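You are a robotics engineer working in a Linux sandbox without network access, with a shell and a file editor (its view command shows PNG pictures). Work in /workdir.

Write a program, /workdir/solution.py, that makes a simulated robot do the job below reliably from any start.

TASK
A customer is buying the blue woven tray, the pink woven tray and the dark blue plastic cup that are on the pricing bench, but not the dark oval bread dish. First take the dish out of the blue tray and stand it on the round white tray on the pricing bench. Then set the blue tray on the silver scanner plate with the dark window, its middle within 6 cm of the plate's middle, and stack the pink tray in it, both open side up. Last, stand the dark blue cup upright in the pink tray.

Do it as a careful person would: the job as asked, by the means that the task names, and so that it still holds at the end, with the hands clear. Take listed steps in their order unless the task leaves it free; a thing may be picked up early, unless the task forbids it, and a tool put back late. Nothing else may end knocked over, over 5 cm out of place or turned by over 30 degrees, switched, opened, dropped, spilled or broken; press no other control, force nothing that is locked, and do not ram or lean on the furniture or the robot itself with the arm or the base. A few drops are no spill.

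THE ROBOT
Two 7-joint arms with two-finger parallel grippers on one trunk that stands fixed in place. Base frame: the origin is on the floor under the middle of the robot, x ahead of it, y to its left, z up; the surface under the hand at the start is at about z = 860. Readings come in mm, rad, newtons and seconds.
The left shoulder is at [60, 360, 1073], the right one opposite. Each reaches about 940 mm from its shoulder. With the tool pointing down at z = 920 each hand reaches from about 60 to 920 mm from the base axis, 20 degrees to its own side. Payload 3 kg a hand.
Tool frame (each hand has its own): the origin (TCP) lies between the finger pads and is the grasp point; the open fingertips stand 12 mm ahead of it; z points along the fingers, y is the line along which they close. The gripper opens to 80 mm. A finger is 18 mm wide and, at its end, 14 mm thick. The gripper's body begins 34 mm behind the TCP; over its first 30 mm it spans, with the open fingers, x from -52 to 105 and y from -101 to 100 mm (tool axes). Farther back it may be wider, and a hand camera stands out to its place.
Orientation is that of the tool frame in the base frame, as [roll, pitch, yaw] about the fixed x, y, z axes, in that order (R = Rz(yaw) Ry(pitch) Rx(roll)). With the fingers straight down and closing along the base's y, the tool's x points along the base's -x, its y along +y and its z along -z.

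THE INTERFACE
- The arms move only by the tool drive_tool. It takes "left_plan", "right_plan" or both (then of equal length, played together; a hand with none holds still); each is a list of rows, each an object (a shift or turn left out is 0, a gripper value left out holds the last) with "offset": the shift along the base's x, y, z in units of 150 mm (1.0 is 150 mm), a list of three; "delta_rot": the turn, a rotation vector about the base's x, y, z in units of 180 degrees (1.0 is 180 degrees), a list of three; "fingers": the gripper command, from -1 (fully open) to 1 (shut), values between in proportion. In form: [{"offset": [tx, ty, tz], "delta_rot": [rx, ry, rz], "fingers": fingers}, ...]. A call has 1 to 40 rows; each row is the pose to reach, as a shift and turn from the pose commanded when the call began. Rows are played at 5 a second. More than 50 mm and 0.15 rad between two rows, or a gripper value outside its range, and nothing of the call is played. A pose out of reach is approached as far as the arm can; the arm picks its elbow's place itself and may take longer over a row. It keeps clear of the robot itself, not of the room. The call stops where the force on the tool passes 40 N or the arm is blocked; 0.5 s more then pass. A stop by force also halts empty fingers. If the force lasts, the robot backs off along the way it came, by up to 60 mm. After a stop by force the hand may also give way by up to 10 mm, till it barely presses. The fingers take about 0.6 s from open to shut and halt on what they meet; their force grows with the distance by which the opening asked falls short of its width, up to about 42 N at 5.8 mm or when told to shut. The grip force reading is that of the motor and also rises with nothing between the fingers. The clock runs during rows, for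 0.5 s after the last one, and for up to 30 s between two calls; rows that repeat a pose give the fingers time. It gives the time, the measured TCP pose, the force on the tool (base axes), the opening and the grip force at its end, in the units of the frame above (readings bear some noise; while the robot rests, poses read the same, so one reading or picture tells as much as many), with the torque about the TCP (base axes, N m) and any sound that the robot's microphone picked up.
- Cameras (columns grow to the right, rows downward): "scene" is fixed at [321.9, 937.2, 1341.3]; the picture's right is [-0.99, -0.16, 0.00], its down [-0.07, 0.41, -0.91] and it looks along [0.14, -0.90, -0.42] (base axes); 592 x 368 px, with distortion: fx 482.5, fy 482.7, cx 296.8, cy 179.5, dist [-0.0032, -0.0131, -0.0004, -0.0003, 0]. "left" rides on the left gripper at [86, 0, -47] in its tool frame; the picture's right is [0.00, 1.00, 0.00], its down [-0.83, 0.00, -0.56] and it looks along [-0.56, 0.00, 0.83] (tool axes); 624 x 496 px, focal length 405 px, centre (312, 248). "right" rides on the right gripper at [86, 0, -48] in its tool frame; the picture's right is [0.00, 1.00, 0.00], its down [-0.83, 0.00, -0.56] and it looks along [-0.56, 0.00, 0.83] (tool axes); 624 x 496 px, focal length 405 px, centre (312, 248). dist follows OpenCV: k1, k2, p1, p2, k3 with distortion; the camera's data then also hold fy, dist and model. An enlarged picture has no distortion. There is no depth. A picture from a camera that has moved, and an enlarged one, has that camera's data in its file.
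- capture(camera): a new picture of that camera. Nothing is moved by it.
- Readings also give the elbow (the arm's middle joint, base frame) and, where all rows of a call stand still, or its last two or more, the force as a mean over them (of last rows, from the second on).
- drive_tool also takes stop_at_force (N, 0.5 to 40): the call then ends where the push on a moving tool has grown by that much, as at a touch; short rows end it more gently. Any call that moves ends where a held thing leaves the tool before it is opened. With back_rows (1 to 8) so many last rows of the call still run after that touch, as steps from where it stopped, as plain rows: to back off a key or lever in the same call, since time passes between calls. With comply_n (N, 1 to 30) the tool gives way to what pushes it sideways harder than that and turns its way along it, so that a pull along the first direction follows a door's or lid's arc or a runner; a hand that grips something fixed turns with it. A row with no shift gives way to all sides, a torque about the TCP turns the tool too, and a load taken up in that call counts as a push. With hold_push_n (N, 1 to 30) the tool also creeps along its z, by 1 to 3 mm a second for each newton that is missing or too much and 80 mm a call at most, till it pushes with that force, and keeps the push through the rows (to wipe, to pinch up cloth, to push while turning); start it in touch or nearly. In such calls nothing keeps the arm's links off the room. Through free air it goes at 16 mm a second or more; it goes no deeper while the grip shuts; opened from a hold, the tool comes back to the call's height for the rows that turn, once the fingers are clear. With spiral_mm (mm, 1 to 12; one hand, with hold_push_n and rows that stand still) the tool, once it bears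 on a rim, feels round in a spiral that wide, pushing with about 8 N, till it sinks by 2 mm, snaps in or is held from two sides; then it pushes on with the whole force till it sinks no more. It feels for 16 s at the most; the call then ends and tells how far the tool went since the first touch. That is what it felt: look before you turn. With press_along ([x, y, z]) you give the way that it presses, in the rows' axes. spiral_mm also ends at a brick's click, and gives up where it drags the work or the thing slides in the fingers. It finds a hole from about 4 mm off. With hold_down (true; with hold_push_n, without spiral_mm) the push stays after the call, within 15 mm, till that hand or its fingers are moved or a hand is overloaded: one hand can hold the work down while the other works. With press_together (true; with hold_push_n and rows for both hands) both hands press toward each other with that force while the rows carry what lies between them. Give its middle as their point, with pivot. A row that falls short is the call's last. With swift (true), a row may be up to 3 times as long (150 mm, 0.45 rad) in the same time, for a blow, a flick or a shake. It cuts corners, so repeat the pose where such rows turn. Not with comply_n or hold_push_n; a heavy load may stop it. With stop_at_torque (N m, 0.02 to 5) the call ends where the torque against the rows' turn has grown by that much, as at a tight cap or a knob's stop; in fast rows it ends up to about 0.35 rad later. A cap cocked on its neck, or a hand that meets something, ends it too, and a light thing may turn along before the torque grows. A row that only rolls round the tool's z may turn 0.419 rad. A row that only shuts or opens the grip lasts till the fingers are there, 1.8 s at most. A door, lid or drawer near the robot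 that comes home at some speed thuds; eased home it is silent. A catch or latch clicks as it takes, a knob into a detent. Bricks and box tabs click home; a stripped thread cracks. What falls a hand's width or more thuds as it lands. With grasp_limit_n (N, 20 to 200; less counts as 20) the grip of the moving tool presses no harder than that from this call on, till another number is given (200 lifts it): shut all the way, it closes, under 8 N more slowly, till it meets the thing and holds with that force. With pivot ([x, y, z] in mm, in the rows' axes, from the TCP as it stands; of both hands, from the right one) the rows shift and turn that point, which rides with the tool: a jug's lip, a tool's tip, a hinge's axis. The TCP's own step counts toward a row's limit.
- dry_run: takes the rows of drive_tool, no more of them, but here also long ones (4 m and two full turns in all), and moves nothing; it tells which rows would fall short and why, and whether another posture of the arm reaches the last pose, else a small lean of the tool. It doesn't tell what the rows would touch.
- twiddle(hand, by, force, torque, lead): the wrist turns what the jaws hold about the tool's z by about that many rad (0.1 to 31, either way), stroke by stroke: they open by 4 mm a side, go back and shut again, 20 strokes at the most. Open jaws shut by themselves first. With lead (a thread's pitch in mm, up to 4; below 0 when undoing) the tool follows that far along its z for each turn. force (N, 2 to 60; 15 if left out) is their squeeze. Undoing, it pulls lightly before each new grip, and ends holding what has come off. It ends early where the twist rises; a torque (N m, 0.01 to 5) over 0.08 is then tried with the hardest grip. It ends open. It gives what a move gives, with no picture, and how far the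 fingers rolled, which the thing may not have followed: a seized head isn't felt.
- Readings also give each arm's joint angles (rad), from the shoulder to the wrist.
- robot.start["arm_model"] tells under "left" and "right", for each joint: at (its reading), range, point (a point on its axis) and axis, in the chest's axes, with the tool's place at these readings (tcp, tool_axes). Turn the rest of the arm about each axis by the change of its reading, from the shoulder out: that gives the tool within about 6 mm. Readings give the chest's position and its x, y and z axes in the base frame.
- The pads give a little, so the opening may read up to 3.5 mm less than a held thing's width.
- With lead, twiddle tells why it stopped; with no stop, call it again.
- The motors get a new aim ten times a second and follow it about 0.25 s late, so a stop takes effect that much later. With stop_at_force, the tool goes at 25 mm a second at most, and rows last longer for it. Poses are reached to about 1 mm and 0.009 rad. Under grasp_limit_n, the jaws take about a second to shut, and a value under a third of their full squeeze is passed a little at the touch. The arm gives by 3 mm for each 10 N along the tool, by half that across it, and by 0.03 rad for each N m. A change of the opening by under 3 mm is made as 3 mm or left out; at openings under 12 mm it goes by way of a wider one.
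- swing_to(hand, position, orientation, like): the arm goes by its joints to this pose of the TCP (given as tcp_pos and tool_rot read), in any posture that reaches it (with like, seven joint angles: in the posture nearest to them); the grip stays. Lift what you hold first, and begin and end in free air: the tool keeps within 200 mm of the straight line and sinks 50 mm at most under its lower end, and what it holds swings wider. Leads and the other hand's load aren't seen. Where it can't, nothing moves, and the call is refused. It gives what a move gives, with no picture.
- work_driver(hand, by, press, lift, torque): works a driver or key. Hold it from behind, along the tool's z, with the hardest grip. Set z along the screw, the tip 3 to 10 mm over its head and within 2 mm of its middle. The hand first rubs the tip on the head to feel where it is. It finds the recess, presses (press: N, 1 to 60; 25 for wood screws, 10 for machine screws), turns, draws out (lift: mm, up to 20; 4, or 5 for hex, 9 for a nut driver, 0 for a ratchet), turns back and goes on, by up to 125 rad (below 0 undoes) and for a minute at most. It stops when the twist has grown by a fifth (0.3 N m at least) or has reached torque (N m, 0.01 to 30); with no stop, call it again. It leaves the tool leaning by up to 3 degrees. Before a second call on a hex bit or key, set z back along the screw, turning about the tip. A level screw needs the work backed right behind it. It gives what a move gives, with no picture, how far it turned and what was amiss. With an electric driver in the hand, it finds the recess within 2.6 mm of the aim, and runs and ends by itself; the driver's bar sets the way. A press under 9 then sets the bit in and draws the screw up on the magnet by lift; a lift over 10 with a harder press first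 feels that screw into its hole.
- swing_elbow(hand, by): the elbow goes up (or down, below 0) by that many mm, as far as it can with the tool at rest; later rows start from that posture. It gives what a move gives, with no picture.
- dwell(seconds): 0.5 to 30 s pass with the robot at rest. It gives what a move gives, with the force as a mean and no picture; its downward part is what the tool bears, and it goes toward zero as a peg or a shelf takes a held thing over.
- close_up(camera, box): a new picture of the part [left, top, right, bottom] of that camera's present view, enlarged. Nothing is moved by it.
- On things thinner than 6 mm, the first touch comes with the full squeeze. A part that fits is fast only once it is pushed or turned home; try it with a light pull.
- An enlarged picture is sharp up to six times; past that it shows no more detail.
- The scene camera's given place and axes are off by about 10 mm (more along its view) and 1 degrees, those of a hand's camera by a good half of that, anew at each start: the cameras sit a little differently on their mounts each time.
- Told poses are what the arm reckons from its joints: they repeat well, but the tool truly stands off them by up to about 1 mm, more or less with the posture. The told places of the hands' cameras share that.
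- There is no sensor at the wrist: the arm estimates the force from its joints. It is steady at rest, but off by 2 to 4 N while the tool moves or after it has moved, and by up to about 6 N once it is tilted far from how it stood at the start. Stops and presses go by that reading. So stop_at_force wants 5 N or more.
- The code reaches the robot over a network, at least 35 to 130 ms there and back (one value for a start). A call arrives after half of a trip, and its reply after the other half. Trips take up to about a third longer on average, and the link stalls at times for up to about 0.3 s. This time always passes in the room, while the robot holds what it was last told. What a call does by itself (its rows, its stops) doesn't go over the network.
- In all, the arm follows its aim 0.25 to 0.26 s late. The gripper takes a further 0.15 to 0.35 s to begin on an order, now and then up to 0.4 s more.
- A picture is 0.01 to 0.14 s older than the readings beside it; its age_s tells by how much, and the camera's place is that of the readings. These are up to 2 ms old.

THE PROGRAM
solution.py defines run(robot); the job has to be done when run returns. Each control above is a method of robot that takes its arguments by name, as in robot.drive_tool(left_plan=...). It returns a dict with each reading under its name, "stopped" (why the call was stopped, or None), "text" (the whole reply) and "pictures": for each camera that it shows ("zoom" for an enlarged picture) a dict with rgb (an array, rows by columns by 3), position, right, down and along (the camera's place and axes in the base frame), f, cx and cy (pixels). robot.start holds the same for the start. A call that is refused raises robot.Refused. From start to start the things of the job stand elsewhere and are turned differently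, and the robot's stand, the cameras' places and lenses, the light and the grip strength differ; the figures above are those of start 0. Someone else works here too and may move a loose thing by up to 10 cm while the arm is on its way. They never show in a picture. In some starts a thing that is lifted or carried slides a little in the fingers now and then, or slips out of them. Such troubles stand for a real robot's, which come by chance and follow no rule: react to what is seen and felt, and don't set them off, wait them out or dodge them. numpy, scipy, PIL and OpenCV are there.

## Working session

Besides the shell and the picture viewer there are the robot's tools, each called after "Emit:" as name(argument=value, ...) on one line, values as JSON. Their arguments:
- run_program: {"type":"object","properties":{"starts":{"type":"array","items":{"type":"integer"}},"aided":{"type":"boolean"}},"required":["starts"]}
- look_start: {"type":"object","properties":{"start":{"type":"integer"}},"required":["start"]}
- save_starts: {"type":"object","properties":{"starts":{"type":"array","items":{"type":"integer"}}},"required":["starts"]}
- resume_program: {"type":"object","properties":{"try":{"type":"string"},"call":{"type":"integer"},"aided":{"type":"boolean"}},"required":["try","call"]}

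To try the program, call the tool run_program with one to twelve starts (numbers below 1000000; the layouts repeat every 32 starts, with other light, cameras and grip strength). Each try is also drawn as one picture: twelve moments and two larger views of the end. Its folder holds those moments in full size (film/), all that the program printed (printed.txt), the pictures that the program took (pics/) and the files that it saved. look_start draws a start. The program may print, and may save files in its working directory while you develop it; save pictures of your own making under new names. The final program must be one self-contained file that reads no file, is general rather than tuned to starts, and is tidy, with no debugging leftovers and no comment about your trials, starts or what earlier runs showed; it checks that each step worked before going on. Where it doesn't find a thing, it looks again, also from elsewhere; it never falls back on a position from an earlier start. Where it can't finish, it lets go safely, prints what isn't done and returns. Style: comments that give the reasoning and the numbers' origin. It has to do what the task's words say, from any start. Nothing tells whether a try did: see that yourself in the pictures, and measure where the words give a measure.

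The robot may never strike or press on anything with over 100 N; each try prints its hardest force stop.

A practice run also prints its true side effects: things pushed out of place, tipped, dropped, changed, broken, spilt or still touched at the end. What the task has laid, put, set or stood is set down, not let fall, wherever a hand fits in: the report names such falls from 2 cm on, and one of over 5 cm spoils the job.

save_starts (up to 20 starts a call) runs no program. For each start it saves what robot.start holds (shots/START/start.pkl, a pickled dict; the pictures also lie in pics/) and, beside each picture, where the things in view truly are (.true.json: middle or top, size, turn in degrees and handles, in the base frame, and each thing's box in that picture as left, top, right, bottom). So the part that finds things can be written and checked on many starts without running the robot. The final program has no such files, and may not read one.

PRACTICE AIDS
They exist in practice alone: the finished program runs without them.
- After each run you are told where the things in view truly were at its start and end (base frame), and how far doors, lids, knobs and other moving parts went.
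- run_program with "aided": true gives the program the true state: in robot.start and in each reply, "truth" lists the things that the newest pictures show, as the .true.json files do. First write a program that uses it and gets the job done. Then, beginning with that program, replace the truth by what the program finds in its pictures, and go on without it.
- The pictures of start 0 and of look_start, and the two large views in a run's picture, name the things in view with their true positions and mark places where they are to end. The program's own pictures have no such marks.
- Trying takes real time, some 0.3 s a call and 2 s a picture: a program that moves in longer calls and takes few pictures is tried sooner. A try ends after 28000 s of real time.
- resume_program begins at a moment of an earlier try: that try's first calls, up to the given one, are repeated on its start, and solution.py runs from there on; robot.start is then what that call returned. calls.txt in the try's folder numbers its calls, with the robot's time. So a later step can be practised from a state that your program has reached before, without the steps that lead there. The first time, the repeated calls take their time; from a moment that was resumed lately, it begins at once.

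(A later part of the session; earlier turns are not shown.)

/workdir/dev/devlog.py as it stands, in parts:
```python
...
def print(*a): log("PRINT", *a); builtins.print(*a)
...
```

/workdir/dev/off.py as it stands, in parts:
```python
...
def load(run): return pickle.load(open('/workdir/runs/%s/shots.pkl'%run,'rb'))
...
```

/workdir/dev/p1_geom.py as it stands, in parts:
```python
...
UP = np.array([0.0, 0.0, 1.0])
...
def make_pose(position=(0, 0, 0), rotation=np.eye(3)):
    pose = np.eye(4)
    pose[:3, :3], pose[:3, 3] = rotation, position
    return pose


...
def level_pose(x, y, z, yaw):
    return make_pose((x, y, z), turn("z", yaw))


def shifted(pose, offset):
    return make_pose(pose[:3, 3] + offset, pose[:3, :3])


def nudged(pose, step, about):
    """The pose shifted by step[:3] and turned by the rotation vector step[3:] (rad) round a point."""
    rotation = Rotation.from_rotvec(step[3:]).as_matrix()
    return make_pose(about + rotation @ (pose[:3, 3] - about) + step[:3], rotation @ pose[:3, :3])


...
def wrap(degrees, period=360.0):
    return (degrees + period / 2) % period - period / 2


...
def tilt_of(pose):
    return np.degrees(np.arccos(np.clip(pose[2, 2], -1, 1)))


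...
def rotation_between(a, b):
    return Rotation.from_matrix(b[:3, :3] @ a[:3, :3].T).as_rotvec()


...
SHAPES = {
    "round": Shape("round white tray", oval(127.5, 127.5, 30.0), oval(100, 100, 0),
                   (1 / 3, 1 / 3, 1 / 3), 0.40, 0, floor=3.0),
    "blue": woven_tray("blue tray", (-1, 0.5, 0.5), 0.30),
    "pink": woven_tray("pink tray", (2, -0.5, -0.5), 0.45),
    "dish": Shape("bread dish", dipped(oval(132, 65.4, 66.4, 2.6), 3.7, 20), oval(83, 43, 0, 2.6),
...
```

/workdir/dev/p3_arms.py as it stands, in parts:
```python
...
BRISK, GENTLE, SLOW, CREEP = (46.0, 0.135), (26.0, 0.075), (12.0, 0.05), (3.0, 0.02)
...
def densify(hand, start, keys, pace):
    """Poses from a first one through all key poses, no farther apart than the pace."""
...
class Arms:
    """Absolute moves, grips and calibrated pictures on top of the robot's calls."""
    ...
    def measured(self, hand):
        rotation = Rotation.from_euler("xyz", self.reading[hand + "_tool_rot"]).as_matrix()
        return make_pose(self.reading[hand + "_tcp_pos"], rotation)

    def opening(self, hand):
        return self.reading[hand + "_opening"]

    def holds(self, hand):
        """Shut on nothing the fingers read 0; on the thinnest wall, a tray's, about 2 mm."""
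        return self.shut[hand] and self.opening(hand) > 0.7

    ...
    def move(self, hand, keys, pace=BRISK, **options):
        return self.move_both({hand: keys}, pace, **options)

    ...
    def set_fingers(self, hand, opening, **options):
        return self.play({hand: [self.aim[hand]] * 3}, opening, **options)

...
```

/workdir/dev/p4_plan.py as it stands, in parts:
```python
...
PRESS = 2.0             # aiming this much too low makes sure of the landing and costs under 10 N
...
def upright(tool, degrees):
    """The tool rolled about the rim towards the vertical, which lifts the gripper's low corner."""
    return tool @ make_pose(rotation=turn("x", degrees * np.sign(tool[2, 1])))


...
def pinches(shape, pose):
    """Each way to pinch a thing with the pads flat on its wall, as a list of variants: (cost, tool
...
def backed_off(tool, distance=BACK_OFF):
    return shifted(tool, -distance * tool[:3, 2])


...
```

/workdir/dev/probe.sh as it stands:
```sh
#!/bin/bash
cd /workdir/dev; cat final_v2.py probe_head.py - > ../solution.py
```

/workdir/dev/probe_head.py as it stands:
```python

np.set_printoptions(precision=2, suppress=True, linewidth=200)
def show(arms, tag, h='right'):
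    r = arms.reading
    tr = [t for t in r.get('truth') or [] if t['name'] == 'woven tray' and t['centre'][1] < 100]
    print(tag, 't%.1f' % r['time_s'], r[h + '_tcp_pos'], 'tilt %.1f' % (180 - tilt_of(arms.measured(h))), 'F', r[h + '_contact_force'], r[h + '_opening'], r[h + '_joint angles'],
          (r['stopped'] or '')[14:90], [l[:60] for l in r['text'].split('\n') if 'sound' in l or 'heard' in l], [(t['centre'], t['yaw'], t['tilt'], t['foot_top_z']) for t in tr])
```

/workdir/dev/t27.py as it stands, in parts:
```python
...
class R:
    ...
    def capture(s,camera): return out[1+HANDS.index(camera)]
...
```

Emit:
resume_program(try="046_start326", call=74)

```text
start 326: the program ran to its end; ended at 152 s after 16 calls; force stops 1, the hardest at 55 N; side effects: single tray is still touched; picture: runs/051_start326/film.png
truly, at the start (base frame, mm): bread dish middle [550.0, -410.0, 898.0], turned 0.0 degrees; round tray middle [425.0, -107.0, 876.0], turned -12.0 degrees; woven tray middle [550.0, -410.0, 891.0], turned -90.0 degrees; scanner plate top [710.0, -100.0, 862.0], turned -90.0 degrees; woven tray middle [616.0, 252.0, 891.0], turned -72.0 degrees; plastic cup middle [313.0, 206.0, 910.0], turned -155.0 degrees; new tray top [616.0, 252.0, 864.0], turned -72.0 degrees; print key middle [863.0, -428.0, 949.0], slid to -0.0 (shut 0.0, open 3.0); barcode scanner trigger middle [956.0, 75.0, 985.0], turned to -0.0 degrees (shut 0.0, open 12.0); barcode scanner middle [990.0, 75.0, 956.0], turned -90.0 degrees; lid middle [1005.0, 250.0, 1027.0], turned -80.0 degrees; ticket printer middle [915.0, -390.0, 902.0], turned -90.0 degrees
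truly, at the end (base frame, mm): bread dish middle [403.0, -106.0, 897.0], turned 90.0 degrees; round tray middle [425.0, -107.0, 876.0], turned -12.0 degrees; woven tray middle [738.0, -99.0, 932.0], turned -172.0 degrees; woven tray middle [616.0, 252.0, 891.0], turned -72.0 degrees; plastic cup middle [313.0, 206.0, 910.0], turned -155.0 degrees; new tray top [616.0, 252.0, 864.0], turned -72.0 degrees; clear key middle [975.0, -135.0, 900.0], slid to -0.0 (shut 0.0, open 3.0); price checker switch middle [975.0, -80.0, 900.0], turned to 12.0 degrees (shut -12.0, open 12.0); barcode scanner trigger middle [956.0, 75.0, 985.0], turned to -0.0 degrees (shut 0.0, open 12.0); print key middle [863.0, -428.0, 949.0], slid to -0.0 (shut 0.0, open 3.0); label roll middle [990.0, -255.0, 890.0], turned -90.0 degrees; ticket printer middle [915.0, -390.0, 902.0], turned -90.0 degrees; barcode scanner middle [990.0, 75.0, 956.0], turned -90.0 degrees; printer lid middle [966.0, -390.0, 958.0], turned to -0.0 degrees (shut 0.0, open 95.0)
truly, parts that move: print key slides from 0 (shut) to 3 (open) mm: -0 at the start, -0 to -0 on the way, -0 at the end; barcode scanner trigger turns from 0 (shut) to 12 (open) degrees: -0 at the start, -0 to -0 on the way, -0 at the end; clear key slides from 0 (shut) to 3 (open) mm: -0 at the start, -0 to -0 on the way, -0 at the end; price checker switch turns from -12 (shut) to 12 (open) degrees: 12 at the start, 12 to 12 on the way, 12 at the end; printer lid turns from 0 (shut) to 95 (open) degrees: -0 at the start, -0 to -0 on the way, -0 at the end
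down 9.4 912.5 t114.2 [611.2, -115.1, 915.1] tilt 22.4 F [1.9, 1.8, 3.7] 2.7 [1.031, 0.346, -0.578, 2.278, 0.213, 0.209, 1.754]  [] []
  up t115.2 [611.4, -115.1, 916.8] tilt 24.6 F [2.4, 0.4, 1.1] 1.9 [1.033, 0.34, -0.572, 2.3, 0.218, 0.15, 1.754]  3 (right hand): the force on the tool passed its limit at 55 N (the reading [] []
down 9.4 912.5 t118.4 [610.4, -115.3, 913.7] tilt 21.5 F [0.6, 1.2, 1.7] 2.9 [1.068, 0.356, -0.609, 2.271, 0.274, 0.232, 1.709]  [] []
  up t120.3 [610.6, -115.9, 945.4] tilt 29.2 F [-1.8, 0.3, -1.4] 1.8 [1.265, 0.323, -0.796, 2.339, 0.26, 0.103, 1.733]  [] []
down 9.4 911.0 t123.6 [610.1, -115.9, 912.4] tilt 21.7 F [-2.4, 0.0, 6.6] 2.9 [1.114, 0.372, -0.649, 2.269, 0.323, 0.232, 1.672]  [] []
  up t125.6 [611.1, -115.5, 945.2] tilt 29.2 F [-0.3, -0.1, -1.5] 1.8 [1.279, 0.33, -0.81, 2.335, 0.255, 0.108, 1.744]  [] []
down 9.4 910.0 t128.9 [610.9, -115.9, 912.4] tilt 21.8 F [-2.5, -1.2, 8.1] 2.9 [1.114, 0.374, -0.649, 2.267, 0.319, 0.23, 1.676]  [] []
  up t130.9 [610.8, -116.1, 945.2] tilt 29.2 F [0.0, 0.7, -1.7] 1.8 [1.271, 0.325, -0.801, 2.337, 0.258, 0.105, 1.74]  [] []
down 14.4 912.5 t134.6 [610.8, -115.6, 912.6] tilt 16.6 F [-0.2, 1.3, 1.4] 4.5 [1.11, 0.377, -0.661, 2.215, 0.33, 0.37, 1.658]  [] []
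  up t136.8 [611.1, -116.1, 945.4] tilt 29.3 F [1.2, -0.1, -4.3] 1.8 [1.271, 0.326, -0.803, 2.337, 0.25, 0.105, 1.745]  [] []
down 9.4 912.5 t140.1 [610.7, -115.6, 913.3] tilt 21.5 F [2.5, 1.5, 2.5] 2.9 [1.114, 0.368, -0.651, 2.265, 0.314, 0.237, 1.677]  [] []
  up t142.1 [610.4, -115.7, 945.1] tilt 29.1 F [-0.5, -1.4, -1.8] 1.8 [1.26, 0.321, -0.792, 2.337, 0.253, 0.105, 1.742]  [] []
down 4.4 912.5 t144.6 [610.6, -116.1, 912.9] tilt 26.1 F [0.2, 1.3, 1.8] 1.8 [1.124, 0.375, -0.648, 2.307, 0.312, 0.117, 1.691]  [] []
  up t146.4 [610.4, -115.8, 945.1] tilt 29.2 F [-0.9, 0.1, -3.3] 1.8 [1.276, 0.326, -0.806, 2.337, 0.255, 0.106, 1.744]  [] []
down 9.4 912.0 t149.6 [610.8, -115.6, 912.3] tilt 21.4 F [0.8, 1.6, 3.9] 2.9 [1.115, 0.374, -0.653, 2.264, 0.321, 0.241, 1.676]  [] []
  up t151.6 [610.8, -115.9, 945.6] tilt 29.2 F [-0.6, -0.5, -2.0] 1.8 [1.276, 0.326, -0.808, 2.339, 0.251, 0.106, 1.744]  [] []
```

```bash
cd /workdir
dev/probe.sh <<'E'
import re
def run(robot):
    arms=Arms(robot); arms.shut['right']=True
    cur=arms.aim['right']; c=np.array([741.,-99,0])
    for tag,dx,dy,yaw,dz in (('A',0,0,0,0),('yaw0',0,0,-7,0),('air',0,0,0,40),('yaw0 x15',-15,0,-7,0),('yaw-7',0,0,-14,0),('yaw15',0,0,8,0),('yaw0 x45',14,0,-7,0),('A',0,0,0,0)):
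        top=nudged(cur,np.r_[dx,dy,dz,0,0,np.radians(yaw)],c)
        arms.move('right',[shifted(arms.aim['right'],30*UP),shifted(top,10*UP)],SLOW)
        roll,z=9.4,913+dz
        put=upright(make_pose((top[0,3],top[1,3],z),top[:3,:3]),roll)
        low=make_pose((top[0,3],top[1,3],z+1.7*roll+2),top[:3,:3])
        arms.move('right',[low],SLOW)
        stops=[]
        for i in range(12):
            if not arms.move('right',[put,low,put,low],CREEP):
                stops.append((re.findall(r'(\d+) N',arms.reading['stopped'] or ''),arms.reading['right_tcp_pos'],round(180-tilt_of(arms.measured('right')),1)))
                arms.move('right',[low],SLOW)
            if not arms.holds('right'): print('lost'); return
        show(arms,tag); print('   ',stops)
E
```

```text
(no output)
```

Emit:
resume_program(try="046_start326", call=74)

```text
start 326: the program ran to its end; ended at 912 s after 112 calls; force stops 0; side effects: single tray is still touched; picture: runs/052_start326/film.png
truly, at the start (base frame, mm): bread dish middle [550.0, -410.0, 898.0], turned 0.0 degrees; round tray middle [425.0, -107.0, 876.0], turned -12.0 degrees; woven tray middle [550.0, -410.0, 891.0], turned -90.0 degrees; scanner plate top [710.0, -100.0, 862.0], turned -90.0 degrees; woven tray middle [616.0, 252.0, 891.0], turned -72.0 degrees; plastic cup middle [313.0, 206.0, 910.0], turned -155.0 degrees; new tray top [616.0, 252.0, 864.0], turned -72.0 degrees; print key middle [863.0, -428.0, 949.0], slid to -0.0 (shut 0.0, open 3.0); barcode scanner trigger middle [956.0, 75.0, 985.0], turned to -0.0 degrees (shut 0.0, open 12.0); barcode scanner middle [990.0, 75.0, 956.0], turned -90.0 degrees; lid middle [1005.0, 250.0, 1027.0], turned -80.0 degrees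; ticket printer middle [915.0, -390.0, 902.0], turned -90.0 degrees
truly, at the end (base frame, mm): bread dish middle [403.0, -106.0, 897.0], turned 90.0 degrees; round tray middle [425.0, -107.0, 876.0], turned -12.0 degrees; woven tray middle [740.0, -102.0, 920.0], turned -173.0 degrees; scanner plate top [710.0, -100.0, 862.0], turned -90.0 degrees; woven tray middle [616.0, 252.0, 891.0], turned -72.0 degrees; plastic cup middle [313.0, 206.0, 910.0], turned -155.0 degrees; new tray top [616.0, 252.0, 864.0], turned -72.0 degrees; clear key middle [975.0, -135.0, 900.0], slid to -0.0 (shut 0.0, open 3.0); price checker switch middle [975.0, -80.0, 900.0], turned to 12.0 degrees (shut -12.0, open 12.0); barcode scanner trigger middle [956.0, 75.0, 985.0], turned to -0.0 degrees (shut 0.0, open 12.0); print key middle [863.0, -428.0, 949.0], slid to -0.0 (shut 0.0, open 3.0); label roll middle [990.0, -255.0, 890.0], turned -90.0 degrees; ticket printer middle [915.0, -390.0, 902.0], turned -90.0 degrees; barcode scanner middle [990.0, 75.0, 956.0], turned -90.0 degrees; printer lid middle [966.0, -390.0, 958.0], turned to -0.0 degrees (shut 0.0, open 95.0)
truly, parts that move: print key slides from 0 (shut) to 3 (open) mm: -0 at the start, -0 to -0 on the way, -0 at the end; barcode scanner trigger turns from 0 (shut) to 12 (open) degrees: -0 at the start, -0 to -0 on the way, -0 at the end; clear key slides from 0 (shut) to 3 (open) mm: -0 at the start, -0 to -0 on the way, -0 at the end; price checker switch turns from -12 (shut) to 12 (open) degrees: 12 at the start, 12 to 12 on the way, 12 at the end; printer lid turns from 0 (shut) to 95 (open) degrees: -0 at the start, -0 to -0 on the way, -0 at the end
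A t210.2 [611.1, -115.1, 931.4] tilt 30.4 F [-1.1, 1.2, -2.7] 1.8 [1.175, 0.344, -0.7, 2.346, 0.258, 0.038, 1.745]  [] []
    []
yaw0 t309.6 [609.6, -99.1, 931.0] tilt 30.5 F [0.2, 1.4, -3.1] 1.8 [1.442, 0.469, -0.913, 2.295, 0.49, 0.117, 1.756]  [] []
    []
air t409.5 [611.2, -115.2, 971.2] tilt 30.4 F [-0.3, 1.7, -2.2] 1.8 [1.491, 0.335, -1.009, 2.33, 0.435, 0.15, 1.604]  [] []
    []
yaw0 x15 t509.4 [594.7, -99.3, 931.0] tilt 30.4 F [0.8, 0.0, -1.3] 1.8 [1.518, 0.457, -0.967, 2.339, 0.506, 0.108, 1.756]  [] []
    []
yaw-7 t608.9 [610.9, -83.6, 930.5] tilt 30.6 F [-0.7, 0.6, -0.9] 1.8 [1.625, 0.651, -1.072, 2.22, 0.716, 0.25, 1.778]  [] []
    []
yaw15 t710.6 [615.4, -133.4, 931.3] tilt 30.4 F [-0.4, 1.7, -1.0] 1.8 [1.18, 0.358, -0.675, 2.297, 0.897, 0.079, 1.014]  [] []
    []
yaw0 x45 t811.8 [624.0, -99.1, 931.3] tilt 30.4 F [0.0, -0.8, 0.2] 1.8 [1.501, 0.579, -0.976, 2.215, 0.796, 0.195, 1.518]  [] []
    []
A t911.5 [611.1, -115.7, 930.7] tilt 30.5 F [1.0, 1.3, -1.1] 1.8 [1.421, 0.463, -0.887, 2.285, 0.853, 0.117, 1.286]  [] []
    []
```

```bash
cd /workdir
cat > dev/cycle.py <<'E'
import re
def run(robot):
    rng=np.random.default_rng(SEED)
    arms=Arms(robot); arms.shut['right']=True; H='right'; shape=SHAPES['blue']
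    plate=level_pose(710,-100,862,0)
    out=open('out.txt','w')
    def truth():
        ts=[t for t in robot.capture(camera='left')['truth'] if t['name']=='woven tray' and t['centre'][1]<100]
        return level_pose(*ts[0]['centre'][:2],862,wrap(ts[0]['yaw']+90-90,180)+90)
    cur=arms.aim[H]
    arms.move(H,[upright(make_pose((cur[0,3],cur[1,3],915),cur[:3,:3]),4.4)],CREEP)
    arms.set_fingers(H,44)
    pose=truth(); stops=0
    for i in range(N):
        if i%6==0: pose=truth()
        vs=[v for v in pinches(shape,pose)]
        vs=[v for v in vs if abs(v[0][1][0,3])<1 and np.linalg.norm(rotation_between(v[0][2],cur))<0.8 and v[0][2][0,3]<pose[0,3]]
        held=vs[0][0][1].copy()
        dz=rng.choice([0,0,2,4]); held=held@make_pose((0,0,-dz))
        arms.move(H,[pose@held],SLOW); arms.set_fingers(H,0,grasp_limit_n=200)
        if not arms.holds(H): print('missed',i); return
        x,y,yaw,roll=rng.choice([30,45]),rng.choice([-15,0,15]),rng.choice([0,7,-7]),rng.choice([0,5,10])
        goal=plate@level_pose(x,y,0,90+yaw)
        arms.move(H,[shifted(pose@held,30*UP),shifted(goal@held,35*UP)],GENTLE)
        if not arms.holds(H): print('slipped',i); arms.set_fingers(H,44); arms.move(H,[backed_off(arms.aim[H],30)],SLOW); pose=truth(); continue
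        op=arms.opening(H); j0=arms.reading[H+'_joint angles']
        sag=1+max(op-1.8,0)*4
        ok=land(arms,H,goal,held,sag,roll)
        line='%d dz%d x%d y%d yaw%d roll%d op%.1f %s j0 %s -> %s %.1f %s'%(i,dz,x,y,yaw,roll,op,re.findall(r'(\d+) N',arms.reading['stopped'] or '') or ('' if ok else 'touch'),np.round(j0,2),np.round(arms.reading[H+'_tcp_pos']-(goal@held)[:3,3],1),180-tilt_of(arms.measured(H)),np.round(arms.reading[H+'_contact_force'],0))
        out.write(line+'\n'); out.flush()
        if not ok: print(line)
        arms.set_fingers(H,44); pose=goal if ok else truth()
        if abs(arms.reading[H+'_joint angles'][0])>1.3:
            arms.move(H,[backed_off(arms.aim[H],60)],GENTLE); arms.reading=robot.swing_elbow(hand=H,by=200)
def land(arms,H,goal,held,sag,roll):
    carrying=upright(goal@held,-sag); put=shifted(upright(goal@held,roll),-PRESS*UP)
    arms.move(H,[shifted(carrying,35*UP)],SLOW)
    low=shifted(carrying,(put[2,3]-carrying[2,3]+1.7*(roll+sag)+PRESS)*UP)
    return arms.move(H,[low]+densify(H,low,[put],CREEP),SLOW,stop_at_force=25)
E
(cat dev/cycle.py; echo "SEED=1; N=200") | dev/probe.sh
```

```text
(no output)
```

Emit:
resume_program(try="046_start326", call=74, aided=true)

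```text
start 326: the program ran to its end; ended at 2674 s after 1472 calls; force stops 5, the hardest at 40 N; side effects: none; picture: runs/053_start326/film.png
truly, at the start (base frame, mm): bread dish middle [550.0, -410.0, 898.0], turned 0.0 degrees; round tray middle [425.0, -107.0, 876.0], turned -12.0 degrees; woven tray middle [550.0, -410.0, 891.0], turned -90.0 degrees; scanner plate top [710.0, -100.0, 862.0], turned -90.0 degrees; woven tray middle [616.0, 252.0, 891.0], turned -72.0 degrees; plastic cup middle [313.0, 206.0, 910.0], turned -155.0 degrees; new tray top [616.0, 252.0, 864.0], turned -72.0 degrees; print key middle [863.0, -428.0, 949.0], slid to -0.0 (shut 0.0, open 3.0); barcode scanner trigger middle [956.0, 75.0, 985.0], turned to -0.0 degrees (shut 0.0, open 12.0); barcode scanner middle [990.0, 75.0, 956.0], turned -90.0 degrees; lid middle [1005.0, 250.0, 1027.0], turned -80.0 degrees; ticket printer middle [915.0, -390.0, 902.0], turned -90.0 degrees
truly, at the end (base frame, mm): bread dish middle [403.0, -106.0, 897.0], turned 90.0 degrees; round tray middle [425.0, -107.0, 876.0], turned -12.0 degrees; woven tray middle [738.0, -83.0, 894.0], turned 173.0 degrees; scanner plate top [710.0, -100.0, 862.0], turned -90.0 degrees; woven tray middle [612.0, 267.0, 892.0], turned -72.0 degrees; plastic cup middle [313.0, 206.0, 910.0], turned -155.0 degrees; new tray top [612.0, 267.0, 864.0], turned -72.0 degrees; price checker switch middle [975.0, -80.0, 900.0], turned to 12.0 degrees (shut -12.0, open 12.0); barcode scanner trigger middle [956.0, 75.0, 985.0], turned to -0.0 degrees (shut 0.0, open 12.0); clear key middle [975.0, -135.0, 900.0], slid to -0.0 (shut 0.0, open 3.0); barcode scanner middle [990.0, 75.0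, 956.0], turned -90.0 degrees; label roll middle [990.0, -255.0, 890.0], turned -90.0 degrees; print key middle [863.0, -428.0, 949.0], slid to -0.0 (shut 0.0, open 3.0)
truly, parts that move: print key slides from 0 (shut) to 3 (open) mm: -0 at the start, -0 to -0 on the way, -0 at the end; barcode scanner trigger turns from 0 (shut) to 12 (open) degrees: -0 at the start, -0 to -0 on the way, -0 at the end; clear key slides from 0 (shut) to 3 (open) mm: -0 at the start, -0 to -0 on the way, -0 at the end; price checker switch turns from -12 (shut) to 12 (open) degrees: 12 at the start, 12 to 12 on the way, 12 at the end; printer lid turns from 0 (shut) to 95 (open) degrees: -0 at the start, -0 to -0 on the way, -0 at the end
10 dz0 x45 y-15 yaw7 roll10 op2.9 touch j0 [ 1.4   0.46 -0.95  2.24  0.71  0.26  1.37] -> [ 1.3 -0.9  4.7] 18.9 [1. 1. 2.]
62 dz4 x45 y15 yaw0 roll10 op1.8 ['40'] j0 [ 1.52  0.58 -1.03  2.16  0.67  0.35  1.64] -> [ 0.4 -0.3  7.6] 24.5 [ 2. -0.  1.]
90 dz2 x45 y15 yaw0 roll5 op1.8 ['40'] j0 [ 1.51  0.57 -1.02  2.16  0.64  0.35  1.66] -> [-0.  -0.  -0.8] 25.7 [1. 1. 2.]
118 dz4 x45 y-15 yaw7 roll10 op3.2 touch j0 [ 1.3   0.37 -0.86  2.26  0.45  0.24  1.56] -> [ 0.5  0.1 10.8] 23.0 [ 1.  1. -1.]
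158 dz2 x30 y-15 yaw-7 roll5 op1.8 touch j0 [ 1.6   0.6  -1.1   2.21  0.65  0.36  1.78] -> [ 1.4 -1.5  0.6] 24.9 [-0.  1.  6.]
181 dz0 x30 y15 yaw7 roll0 op1.8 touch j0 [ 1.45  0.45 -0.94  2.25  0.62  0.25  1.51] -> [-0.5  0.9  4.4] 27.3 [1. 0. 2.]
188 dz2 x45 y0 yaw0 roll5 op1.8 ['40'] j0 [ 1.32  0.44 -0.85  2.22  0.32  0.26  1.86] -> [ 0.2 -0.6 -1.6] 25.8 [4. 0. 0.]
```

```bash
cd /workdir; cp dev/final_v2.py solution.py; ls runs/053_start326; wc -l runs/053_start326/out.txt; sed -n '1,12p;60,64p' runs/053_start326/out.txt | cut -c1-170
```

```text
calls.txt
film
film.png
out.txt
pics
printed.txt
solution.py
200 runs/053_start326/out.txt
0 dz0 x45 y15 yaw-7 roll0 op1.8  j0 [ 1.52  0.58 -1.02  2.13  0.48  0.37  1.95] -> [0.5 0.3 0.5] 26.8 [-0. -1.  2.]
1 dz0 x45 y15 yaw0 roll0 op1.8  j0 [ 1.52  0.57 -1.03  2.15  0.64  0.35  1.67] -> [0.3 0.5 0. ] 26.9 [2. 1. 5.]
2 dz4 x30 y-15 yaw-7 roll0 op1.8  j0 [ 1.61  0.54 -1.11  2.22  0.52  0.35  1.88] -> [0.5 0.5 0.7] 27.2 [-1. -2.  7.]
3 dz0 x45 y0 yaw0 roll0 op1.8  j0 [ 1.5   0.53 -1.02  2.19  0.61  0.32  1.66] -> [-0.1  0.6 -0.5] 26.8 [ 0. -1.  2.]
4 dz4 x45 y15 yaw7 roll10 op1.8  j0 [ 1.33  0.41 -0.86  2.22  0.44  0.26  1.62] -> [-0.1  0.7 -0.7] 17.8 [ 0. -0.  2.]
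5 dz0 x30 y15 yaw0 roll0 op1.8  j0 [ 1.51  0.48 -1.    2.22  0.47  0.29  1.79] -> [-0.4  0.2  0.9] 26.8 [ 0. -0.  7.]
6 dz0 x30 y15 yaw0 roll5 op3.7  j0 [ 1.52  0.5  -1.01  2.22  0.51  0.29  1.77] -> [0.4 0.4 5. ] 22.9 [-4. -2. 17.]
7 dz0 x45 y-15 yaw7 roll0 op1.8  j0 [ 1.32  0.4  -0.88  2.26  0.53  0.23  1.51] -> [ 0.1 -0.2  0.3] 26.8 [1. 2. 5.]
8 dz0 x45 y-15 yaw0 roll5 op1.8  j0 [ 1.43  0.47 -0.97  2.23  0.5   0.27  1.7 ] -> [ 0.2 -0.1  0.6] 22.9 [-2. -0.  7.]
9 dz0 x30 y15 yaw-7 roll10 op1.8  j0 [ 1.63  0.62 -1.1   2.16  0.6   0.4   1.87] -> [0.3 0.3 1.2] 18.0 [-0. -0.  7.]
10 dz0 x45 y-15 yaw7 roll10 op2.9 touch j0 [ 1.4   0.46 -0.95  2.24  0.71  0.26  1.37] -> [ 1.3 -0.9  4.7] 18.9 [1. 1. 2.]
11 dz0 x45 y-15 yaw0 roll10 op1.8  j0 [ 1.26  0.38 -0.82  2.23  0.22  0.27  1.9 ] -> [-0.1  0.4 -0.3] 16.4 [-0.  1.  2.]
59 dz4 x45 y0 yaw-7 roll0 op1.8  j0 [ 1.5   0.56 -1.02  2.15  0.5   0.36  1.9 ] -> [ 0.4 -0.8 -7.8] 26.5 [ 1. -0.  2.]
60 dz0 x45 y0 yaw7 roll10 op1.8  j0 [ 1.36  0.46 -0.9   2.22  0.64  0.25  1.45] -> [ 0.2 -0.3 -6.5] 17.5 [0. 0. 5.]
61 dz0 x45 y15 yaw-7 roll0 op1.8  j0 [ 1.54  0.64 -1.04  2.12  0.61  0.38  1.84] -> [ 1.  -0.5 -6.9] 26.6 [1. 2. 4.]
62 dz4 x45 y15 yaw0 roll10 op1.8 ['40'] j0 [ 1.52  0.58 -1.03  2.16  0.67  0.35  1.64] -> [ 0.4 -0.3  7.6] 24.5 [ 2. -0.  1.]
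63 dz0 x45 y-15 yaw0 roll10 op1.8  j0 [ 1.38  0.44 -0.92  2.22  0.44  0.28  1.74] -> [-0.6  0.2 -1.4] 16.4 [ 2. -1.  5.]
```

```bash
cd /workdir; grep -rho "changed by as much as was asked[^|]*" runs/*/printed.txt runs/*/out.txt | sort | uniq -c | sort -rn | head -5; awk '{print}' runs/053_start326/out.txt | sed 's/j0 \[[^]]*\]//' | cut -c1-90 | sed -n '11,13p;44,60p;89,94p;117,122p;158,162p;186,191p'; grep -rh "commanded pose" --include=*.txt runs | grep -o "the commanded pose.*" | sed 's/[0-9.]\+/N/g' | cut -c1-200 | sort | uniq -c | sort -rn | head
```

```text
      6 changed by as much as was asked; the commanded pose now l
      4 changed by as much as was asked; the commanded pose now lies on the row's line, as far along as the tool got []
      2 changed by as much as was asked; the commanded pose now li
      2 changed by as much as was asked; the commanded pose now 
10 dz0 x45 y-15 yaw7 roll10 op2.9 touch  -> [ 1.3 -0.9  4.7] 18.9 [1. 1. 2.]
11 dz0 x45 y-15 yaw0 roll10 op1.8   -> [-0.1  0.4 -0.3] 16.4 [-0.  1.  2.]
12 dz0 x45 y-15 yaw0 roll5 op1.8   -> [-0.3  0.1 -0.3] 21.5 [-2.  2.  7.]
43 dz0 x45 y15 yaw0 roll0 op1.8   -> [ 0.8 -0.  -3.8] 26.7 [1. 0. 4.]
44 dz0 x30 y-15 yaw0 roll10 op1.8   -> [ 0.6  0.3 -3.5] 17.6 [2. 3. 5.]
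45 dz0 x45 y15 yaw0 roll10 op1.8   -> [-0.4 -0.8 -2.8] 17.6 [1. 1. 7.]
46 dz4 x30 y-15 yaw7 roll0 op3.5   -> [0.5 0.3 1.1] 26.8 [-1.  0. 19.]
47 dz0 x30 y0 yaw7 roll5 op1.8   -> [-0.3 -0.1 -3.1] 22.5 [2. 2. 5.]
48 dz0 x45 y0 yaw-7 roll10 op1.8   -> [-0.1 -0.3 -3. ] 17.6 [0. 0. 6.]
49 dz2 x45 y0 yaw0 roll5 op1.8   -> [-0.1 -0.  -3.9] 22.7 [ 1. -0.  5.]
50 dz2 x30 y-15 yaw0 roll0 op1.8   -> [ 0.1  0.4 -3.5] 26.8 [-1. -1.  7.]
51 dz0 x30 y-15 yaw0 roll0 op1.8   -> [ 0.3  1.1 -3.8] 26.7 [ 1. -0.  5.]
52 dz2 x30 y15 yaw7 roll0 op1.8   -> [-0.1 -0.3 -3.9] 26.6 [-0.  0.  5.]
53 dz4 x45 y15 yaw0 roll10 op1.8   -> [-0.3  0.6 -3.6] 17.5 [1. 1. 4.]
54 dz2 x45 y15 yaw7 roll5 op1.8   -> [-0.3 -0.4 -2.7] 22.9 [1. 1. 6.]
55 dz4 x45 y15 yaw7 roll5 op1.8   -> [ 0.7  0.2 -3.3] 22.5 [ 0. -1.  8.]
56 dz2 x30 y-15 yaw7 roll5 op1.8   -> [ 0.3 -0.1 -2.7] 22.4 [2. 1. 4.]
57 dz0 x30 y-15 yaw-7 roll5 op1.8   -> [0.2 0.2 0.4] 22.9 [-0. -1. 11.]
58 dz0 x45 y15 yaw0 roll10 op4.6   -> [ 0.5 -0.3 -7. ] 17.5 [2. 1. 3.]
59 dz4 x45 y0 yaw-7 roll0 op1.8   -> [ 0.4 -0.8 -7.8] 26.5 [ 1. -0.  2.]
88 dz2 x30 y-15 yaw-7 roll10 op1.8   -> [0.9 0.4 0.4] 17.8 [ 0.  0. 10.]
89 dz0 x45 y0 yaw-7 roll0 op2.6   -> [-0.9 -1.1 -7.7] 26.3 [ 0.  1. -0.]
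90 dz2 x45 y15 yaw0 roll5 op1.8 ['40']  -> [-0.  -0.  -0.8] 25.7 [1. 1. 2.]
91 dz0 x30 y-15 yaw7 roll0 op1.8   -> [ 0.4 -0.7  0.6] 26.6 [-1.  1.  4.]
92 dz2 x30 y0 yaw7 roll0 op1.8   -> [ 0.  -0.2  0.3] 26.6 [2. 0. 4.]
93 dz0 x45 y15 yaw0 roll10 op1.8   -> [ 0.  -0.5  0.4] 17.2 [1. 2. 4.]
116 dz4 x30 y15 yaw0 roll5 op1.8   -> [0.1 0.4 0.3] 22.3 [3. 2. 2.]
117 dz0 x30 y15 yaw7 roll5 op3.0   -> [0.9 1.  4.6] 22.2 [ 2.  0. 13.]
118 dz4 x45 y-15 yaw7 roll10 op3.2 touch  -> [ 0.5  0.1 10.8] 23.0 [ 1.  1. -1.]
119 dz4 x30 y-15 yaw7 roll0 op1.8   -> [0.3 0.1 0.8] 26.8 [2. 1. 5.]
120 dz4 x30 y0 yaw7 roll5 op1.8   -> [0.6 0.1 1.3] 22.2 [1. 1. 6.]
121 dz2 x45 y0 yaw7 roll5 op1.8   -> [ 0.1  0.1 -0.4] 22.5 [1. 1. 4.]
157 dz0 x45 y15 yaw-7 roll5 op1.8   -> [  0.4  -1.3 -10.2] 22.4 [1. 2. 6.]
158 dz2 x30 y-15 yaw-7 roll5 op1.8 touch  -> [ 1.4 -1.5  0.6] 24.9 [-0.  1.  6.]
159 dz0 x30 y-15 yaw-7 roll0 op1.9   -> [ 0.2  0.  -1.1] 26.0 [1. 0. 8.]
160 dz0 x45 y15 yaw-7 roll10 op1.8   -> [ 0.7 -1.4  0.8] 15.9 [ 0. -1. 13.]
161 dz2 x45 y-15 yaw0 roll10 op1.8   -> [-0.8  1.4 -3.7] 17.9 [ 2.  1. 10.]
185 dz0 x30 y15 yaw7 roll0 op1.8   -> [ 0.3 -0.4 -9.1] 26.7 [3. 2. 3.]
186 dz4 x45 y15 yaw-7 roll0 op1.8   -> [-0.1 -1.  -7.9] 26.7 [1. 2. 6.]
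187 dz4 x45 y15 yaw7 roll10 op1.8   -> [-0.3 -0.7 -8.7] 17.3 [-0.  0.  4.]
188 dz2 x45 y0 yaw0 roll5 op1.8 ['40']  -> [ 0.2 -0.6 -1.6] 25.8 [4. 0. 0.]
189 dz2 x30 y15 yaw-7 roll10 op1.8   -> [0.2 0.4 0.3] 17.1 [4. 1. 6.]
190 dz2 x45 y0 yaw-7 roll10 op1.8   -> [ 0.  -0.  -4.2] 17.6 [0. 0. 5.]
     30 the commanded pose is now the measured one
      6 the commanded pose now l
      4 the commanded pose now lies on the row's line, as far along as the tool got []
      2 the commanded pose now li
      2 the commanded pose now 
      1 the commanded pose is now the measured one []
```

```bash
cd /workdir; python3 - <<'E'
s=open('dev/cycle.py').read()
s=s.replace("    out=open('out.txt','w')\n","""    out=open('out.txt','w')
    _dt=robot.drive_tool
    class R:
        start=robot.start; Refused=robot.Refused
        def drive_tool(s,**k):
            x=_dt(**k); extra=[l for l in x['text'].split('\\n') if not re.match(r'(time_s|left|right|chest|stops so)',l)]
            out.write('      n%d %s F%s op%.1f %s\\n'%(len(k['right_plan']),x['right_tcp_pos'],x['right_contact_force'],x['right_opening'],extra or '')); return x
    arms.robot=R()
""")
s=s.replace("        arms.set_fingers(H,44); pose=goal if ok else truth()\n","        arms.set_fingers(H,44); pose=goal if ok else truth()\n        out.write('   drift %s\\n'%np.round(arms.measured(H)[:3,3]-arms.aim[H][:3,3],1))\n")
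open('dev/cycle.py','w').write(s)
E
(cat dev/cycle.py; echo "SEED=1; N=60") | dev/probe.sh
```

```text
(no output)
```

Emit:
resume_program(try="046_start326", call=74, aided=true)

```text
start 326: the program ran to its end; ended at 891 s after 445 calls; force stops 1, the hardest at 40 N; side effects: none; picture: runs/054_start326/film.png
truly, at the start (base frame, mm): bread dish middle [550.0, -410.0, 898.0], turned 0.0 degrees; round tray middle [425.0, -107.0, 876.0], turned -12.0 degrees; woven tray middle [550.0, -410.0, 891.0], turned -90.0 degrees; scanner plate top [710.0, -100.0, 862.0], turned -90.0 degrees; woven tray middle [616.0, 252.0, 891.0], turned -72.0 degrees; plastic cup middle [313.0, 206.0, 910.0], turned -155.0 degrees; new tray top [616.0, 252.0, 864.0], turned -72.0 degrees; print key middle [863.0, -428.0, 949.0], slid to -0.0 (shut 0.0, open 3.0); barcode scanner trigger middle [956.0, 75.0, 985.0], turned to -0.0 degrees (shut 0.0, open 12.0); barcode scanner middle [990.0, 75.0, 956.0], turned -90.0 degrees; lid middle [1005.0, 250.0, 1027.0], turned -80.0 degrees; ticket printer middle [915.0, -390.0, 902.0], turned -90.0 degrees
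truly, at the end (base frame, mm): bread dish middle [403.0, -106.0, 897.0], turned 90.0 degrees; round tray middle [425.0, -107.0, 876.0], turned -12.0 degrees; woven tray middle [751.0, -104.0, 894.0], turned 173.0 degrees; scanner plate top [710.0, -100.0, 862.0], turned -90.0 degrees; woven tray middle [613.0, 265.0, 892.0], turned -72.0 degrees; plastic cup middle [313.0, 206.0, 910.0], turned -155.0 degrees; new tray top [613.0, 265.0, 864.0], turned -72.0 degrees; price checker switch middle [975.0, -80.0, 900.0], turned to 12.0 degrees (shut -12.0, open 12.0); clear key middle [975.0, -135.0, 900.0], slid to -0.0 (shut 0.0, open 3.0); barcode scanner trigger middle [956.0, 75.0, 985.0], turned to -0.0 degrees (shut 0.0, open 12.0); barcode scanner middle [990.0, 75.0, 956.0], turned -90.0 degrees; label roll middle [990.0, -255.0, 890.0], turned -90.0 degrees; print key middle [863.0, -428.0, 949.0], slid to -0.0 (shut 0.0, open 3.0); ticket printer middle [915.0, -390.0, 902.0], turned -90.0 degrees
truly, parts that move: print key slides from 0 (shut) to 3 (open) mm: -0 at the start, -0 to -0 on the way, -0 at the end; barcode scanner trigger turns from 0 (shut) to 12 (open) degrees: -0 at the start, -0 to -0 on the way, -0 at the end; clear key slides from 0 (shut) to 3 (open) mm: -0 at the start, -0 to -0 on the way, -0 at the end; price checker switch turns from -12 (shut) to 12 (open) degrees: 12 at the start, 12 to 12 on the way, 12 at the end; printer lid turns from 0 (shut) to 95 (open) degrees: -0 at the start, -0 to -0 on the way, -0 at the end
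39 dz2 x45 y0 yaw0 roll10 op1.8 ['40'] j0 [ 1.38  0.46 -0.91  2.21  0.44  0.27  1.77] -> [-0.4 -1.8  6.1] 24.6 [-0. -1.  1.]
45 dz0 x45 y15 yaw0 roll10 op1.8 touch j0 [ 1.38  0.48 -0.89  2.18  0.43  0.28  1.8 ] -> [-0.4 -1.4  5.3] 21.6 [-2.  1.  6.]
```

```bash
cd /workdir; cp dev/final_v2.py solution.py; f=$(ls -d runs/054*)/out.txt; grep drift $f | awk '{printf "%s ", $NF}'; echo; grep -o "\['.*" $f | sed 's/[0-9.]\+/N/g' | cut -c1-220 | sort | uniq -c | sort -rn | head
```

```text
2.2] 1.1] 0.] -4.7] -3.1] -2.1] -1.8] ] -2.6] 0.] -3.3] 0.] 0.] 0.] -0.8] -0.6] -0.7] -1.3] 0.] -1.3] 0.] -4.1] 0.] -5.5] -4.7] -4.9] -4.4] -6.7] -6.6] -4.3] -3.7] 1.9] 0.] 0.] -8.2] -10.1] 0.] -5.1] -5.1] -1.1] 0.4] 2.5] 0.6] 1.1] 0.] 0.3] 0.7] 0.7] 0.] -0.5] -1.7] -3.3] -3.1] -1.9] 0.] -0.2] -1.3] 0.] -4.6] -4.4] 
      1 ['stopped in row N (right hand): the force on the tool passed its limit at N N (the readings are from after the stop); the commanded pose is now the measured one']
      1 ['N'] jN [ N  N -N  N  N  N  N] -> [-N -N  N] N [-N -N  N]
```

```bash
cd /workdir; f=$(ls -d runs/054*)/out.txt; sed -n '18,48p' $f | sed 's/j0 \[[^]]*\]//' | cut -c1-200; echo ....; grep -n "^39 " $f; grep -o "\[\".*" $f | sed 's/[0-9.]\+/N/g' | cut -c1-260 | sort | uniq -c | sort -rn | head
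```

```text
      n3 [627.5, -85.6, 909.6] F[0.0, 0.5, -1.6] op43.8 
   drift [ 0.5 -0.6  1.1]
      n4 [600.8, -85.5, 961.8] F[-0.2, 0.4, 1.5] op43.8 
      n6 [625.7, -85.7, 913.2] F[0.0, -0.2, 0.0] op43.8 
      n3 [625.6, -85.6, 913.4] F[-0.4, 0.2, 0.2] op1.8 
      n5 [611.3, -99.4, 948.7] F[0.6, 1.8, -0.8] op1.8 
      n2 [611.5, -99.9, 948.7] F[-0.1, 1.1, -1.5] op1.8 
      n6 [611.3, -99.2, 915.0] F[-2.0, 1.1, 6.5] op2.2 
2 dz4 x30 y-15 yaw-7 roll0 op1.8   -> [ 0.1 -0.   0.9] 27.6 [-2.  1.  6.]
      n3 [610.9, -98.9, 916.4] F[-0.3, 0.2, 1.2] op43.7 
   drift [0. 0. 0.]
      n4 [583.2, -95.8, 964.1] F[-0.1, 0.1, 0.8] op43.7 
      n7 [613.1, -100.2, 905.0] F[-1.0, 0.1, 0.8] op43.7 
      n3 [613.8, -99.9, 906.8] F[1.6, 0.5, 2.5] op2.1 
      n5 [627.8, -101.0, 941.3] F[-0.5, 0.3, -2.2] op1.8 
      n2 [627.3, -100.6, 940.4] F[0.4, 1.1, -2.0] op1.8 
      n6 [627.7, -100.6, 905.7] F[-0.6, 0.6, 3.7] op1.8 
3 dz0 x45 y0 yaw0 roll0 op1.8   -> [ 0.7 -0.6 -4.8] 26.8 [-1.  1.  4.]
      n3 [627.5, -100.9, 903.8] F[0.2, 0.3, 0.2] op43.8 
   drift [ 0.5 -0.9 -4.7]
      n4 [601.2, -101.4, 957.6] F[0.1, -0.8, 0.6] op43.8 
      n6 [625.5, -100.8, 909.5] F[-0.3, 0.9, 0.8] op43.8 
      n3 [625.5, -100.9, 909.6] F[-1.8, 0.1, 0.4] op1.8 
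      n5 [626.7, -102.0, 944.1] F[0.9, -0.6, -1.7] op1.8 
      n2 [626.6, -101.9, 944.4] F[1.1, 0.7, -1.1] op1.8 
      n13 [626.6, -101.6, 909.0] F[1.0, 0.1, 4.2] op4.2 
4 dz4 x45 y15 yaw7 roll10 op1.8   -> [ 0.4 -0.8 -5.1] 17.6 [1. 0. 4.]
      n3 [626.5, -101.7, 909.0] F[0.1, 0.6, 0.4] op43.5 
   drift [ 0.3 -0.9 -3.1]
      n5 [628.2, -101.3, 906.2] F[0.0, 0.1, 0.8] op43.5 
      n3 [628.3, -101.5, 906.3] F[-0.2, 0.0, -0.1] op1.8 
....
343:39 dz2 x45 y0 yaw0 roll10 op1.8 ['40'] j0 [ 1.38  0.46 -0.91  2.21  0.44  0.27  1.77] -> [-0.4 -1.8  6.1] 24.6 [-0. -1.  1.]
      1 ["stopped in row N (right hand): the force on the tool changed by as much as was asked; the commanded pose now lies on the row's line, as far along as the tool got"]
```

```bash
cd /workdir; cat > dev/t32.py <<'E'
import pickle,glob,numpy as np,re,os
np.set_printoptions(precision=2,suppress=True,linewidth=200)
rows=[]
for f in sorted(glob.glob('/workdir/runs/*/shots.pkl')):
    run=f.split('/')[-2]
    if int(run[:3])<17: continue
    try: S=pickle.load(open(f,'rb'))
    except Exception: continue
    caps={s['n']:s for s in S if 'cam' in s}
    G=[s for s in S if 'grip' in s]
    for i,g in enumerate(G):
        if i+1<len(G) and G[i+1]['name']==g['name'] and G[i+1]['n']-g['n']<14: continue
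        r=caps[g['n']]['read']
        h=min(('left','right'),key=lambda h:np.linalg.norm(np.array(r[h+'_tcp_pos'])-g['tool'][:3,3]))
        rows.append((run,g['name'],h,g['n'],r[h+'_joint angles'],r[h+'_opening'],g['tool'][:3,3]))
pickle.dump(rows,open('/workdir/dev/lastgrips.pkl','wb'))
for name in ('dish','blue','pink','cup'):
    R=[r for r in rows if r[1]==name]; J=np.array([r[4] for r in R])
    print(name,len(R),'j6',np.percentile(J[:,5],[0,10,25,50,75]),'j7',np.percentile(J[:,6],[0,10,25,50,75,90,100]),'atlimit',((J[:,6]>2.0)|(J[:,6]<-3.55)).sum(),'j6<.22',(J[:,5]<.22).sum(),'both',((J[:,6]>2.0)&(J[:,5]<.22)).sum())
print([(r[0],round(r[4][5],2),round(r[4][6],2)) for r in rows if r[1]=='blue' and r[4][6]>1.95])
E
python3 dev/t32.py
```

```text
dish 133 j6 [0.3  0.69 1.27 1.35 1.4 ] j7 [-2.85 -1.21 -1.18 -1.11 -0.84 -0.4   1.89] atlimit 0 j6<.22 0 both 0
blue 129 j6 [0.18 0.25 0.32 0.45 0.73] j7 [-3.3  -0.9  -0.79 -0.5   1.43  2.03  2.09] atlimit 17 j6<.22 7 both 2
pink 146 j6 [0.11 0.49 0.69 0.88 1.01] j7 [-3.64 -2.51 -0.9  -0.47 -0.33  0.72  1.69] atlimit 5 j6<.22 3 both 0
cup 126 j6 [0.27 0.71 0.9  1.08 1.13] j7 [-3.32 -3.02 -2.56 -1.09  0.57  1.06  2.  ] atlimit 0 j6<.22 0 both 0
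[('017_start24', 0.31, 2.07), ('017_start31', 0.31, 2.05), ('019_start102', 0.23, 2.01), ('019_start103', 0.32, 2.07), ('019_start106', 0.24, 2.03), ('019_start109', 0.22, 2.05), ('019_start110', 0.34, 2.09), ('020_start113', 0.28, 1.99), ('021_start205', 0.23, 2.02), ('021_start207', 0.25, 2.06), ('021_start209', 0.31, 1.97), ('021_start211', 0.24, 2.08), ('024_start216', 0.33, 2.07), ('025_start120', 0.32, 2.07), ('025_start123', 0.34, 1.96), ('025_start127', 0.33, 2.05), ('031_start312', 0.32, 2.07), ('042_start305', 0.33, 2.06), ('043_start310', 0.18, 2.07), ('047_start326', 0.23, 2.01)]
```

```bash
cd /workdir
dev/probe.sh <<'E'
import re
def run(robot):
    rng=np.random.default_rng(2)
    arms=Arms(robot); arms.shut['right']=True; H='right'; s=robot.start
    cur=arms.aim[H]; J=np.array(s['right_joint angles'])
    out=open('out.txt','w'); count={}
    for i in range(48):
        kind=('limit','relaxed')[i%2]
        like=J if kind=='limit' else np.array([1.2,.35,-.72,2.3,.85,.1,1.2])
        try: arms.reading=robot.swing_to(hand=H,position=(cur[:3,3]+10*UP).tolist(),orientation=s['right_tool_rot'],like=like.tolist())
        except robot.Refused as e: print('refused',str(e)[:100]); return
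        arms.aim[H]=arms.measured(H); j0=np.array(arms.reading['right_joint angles'])
        roll,z=rng.choice([4.4,9.4,9.4]),rng.uniform(912,914)
        put=upright(make_pose((cur[0,3],cur[1,3],z),cur[:3,:3]),roll)
        low=make_pose((cur[0,3],cur[1,3],z+1.7*roll+2),cur[:3,:3])
        ok=arms.move(H,[low]+densify(H,low,[put],CREEP),SLOW,stop_at_force=25)
        line='%d %s roll%.0f %s -> %s %s op%.1f %s'%(i,kind,roll,j0,np.array(arms.reading['right_joint angles']),arms.reading['right_tcp_pos'],arms.opening(H),(arms.reading['stopped'] or '')[11:85])
        out.write(line+'\n'); out.flush()
        if not ok: print(line)
        if not arms.move(H,[shifted(cur,10*UP)],SLOW): print(' up',i,kind,(arms.reading['stopped'] or '')[11:85]); arms.move(H,[shifted(cur,10*UP)],SLOW)
        if not arms.holds(H): print('lost',i); return
E
```

```text
(no output)
```

Emit:
resume_program(try="046_start326", call=74)

```text
start 326: the program ran to its end; ended at 424 s after 144 calls; force stops 1, the hardest at 259 N; side effects: single tray is still touched; picture: runs/055_start326/film.png
truly, at the start (base frame, mm): bread dish middle [550.0, -410.0, 898.0], turned 0.0 degrees; round tray middle [425.0, -107.0, 876.0], turned -12.0 degrees; woven tray middle [550.0, -410.0, 891.0], turned -90.0 degrees; scanner plate top [710.0, -100.0, 862.0], turned -90.0 degrees; woven tray middle [616.0, 252.0, 891.0], turned -72.0 degrees; plastic cup middle [313.0, 206.0, 910.0], turned -155.0 degrees; new tray top [616.0, 252.0, 864.0], turned -72.0 degrees; print key middle [863.0, -428.0, 949.0], slid to -0.0 (shut 0.0, open 3.0); barcode scanner trigger middle [956.0, 75.0, 985.0], turned to -0.0 degrees (shut 0.0, open 12.0); barcode scanner middle [990.0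, 75.0, 956.0], turned -90.0 degrees; lid middle [1005.0, 250.0, 1027.0], turned -80.0 degrees; ticket printer middle [915.0, -390.0, 902.0], turned -90.0 degrees
truly, at the end (base frame, mm): bread dish middle [394.0, -106.0, 897.0], turned 91.0 degrees; round tray middle [416.0, -107.0, 876.0], turned -10.0 degrees; woven tray middle [738.0, -100.0, 948.0], turned -173.0 degrees; woven tray middle [616.0, 252.0, 891.0], turned -72.0 degrees; plastic cup middle [313.0, 206.0, 910.0], turned -155.0 degrees; new tray top [616.0, 252.0, 864.0], turned -72.0 degrees; clear key middle [975.0, -135.0, 900.0], slid to -0.0 (shut 0.0, open 3.0); price checker switch middle [975.0, -80.0, 900.0], turned to 12.0 degrees (shut -12.0, open 12.0); barcode scanner trigger middle [956.0, 75.0, 985.0], turned to -0.0 degrees (shut 0.0, open 12.0); print key middle [863.0, -428.0, 949.0], slid to -0.0 (shut 0.0, open 3.0); label roll middle [990.0, -255.0, 890.0], turned -90.0 degrees; ticket printer middle [915.0, -390.0, 902.0], turned -90.0 degrees; barcode scanner middle [990.0, 75.0, 956.0], turned -90.0 degrees; printer lid middle [966.0, -390.0, 958.0], turned to -0.0 degrees (shut 0.0, open 95.0)
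truly, parts that move: print key slides from 0 (shut) to 3 (open) mm: -0 at the start, -0 to -0 on the way, -0 at the end; barcode scanner trigger turns from 0 (shut) to 12 (open) degrees: -0 at the start, -0 to -0 on the way, -0 at the end; clear key slides from 0 (shut) to 3 (open) mm: -0 at the start, -0 to -0 on the way, -0 at the end; price checker switch turns from -12 (shut) to 12 (open) degrees: 12 at the start, 12 to 12 on the way, 12 at the end; printer lid turns from 0 (shut) to 95 (open) degrees: -0 at the start, -0 to -0 on the way, -0 at the end
2 limit roll9 [ 1.14  0.26 -0.72  2.35 -0.07  0.08  2.  ] -> [ 1.06  0.41 -0.62  2.26  0.22  0.07  1.8 ] [636.3, -116.8, 918.7] op1.8 row 13 (right hand): the force on the tool passed its limit at 259 N (the
```

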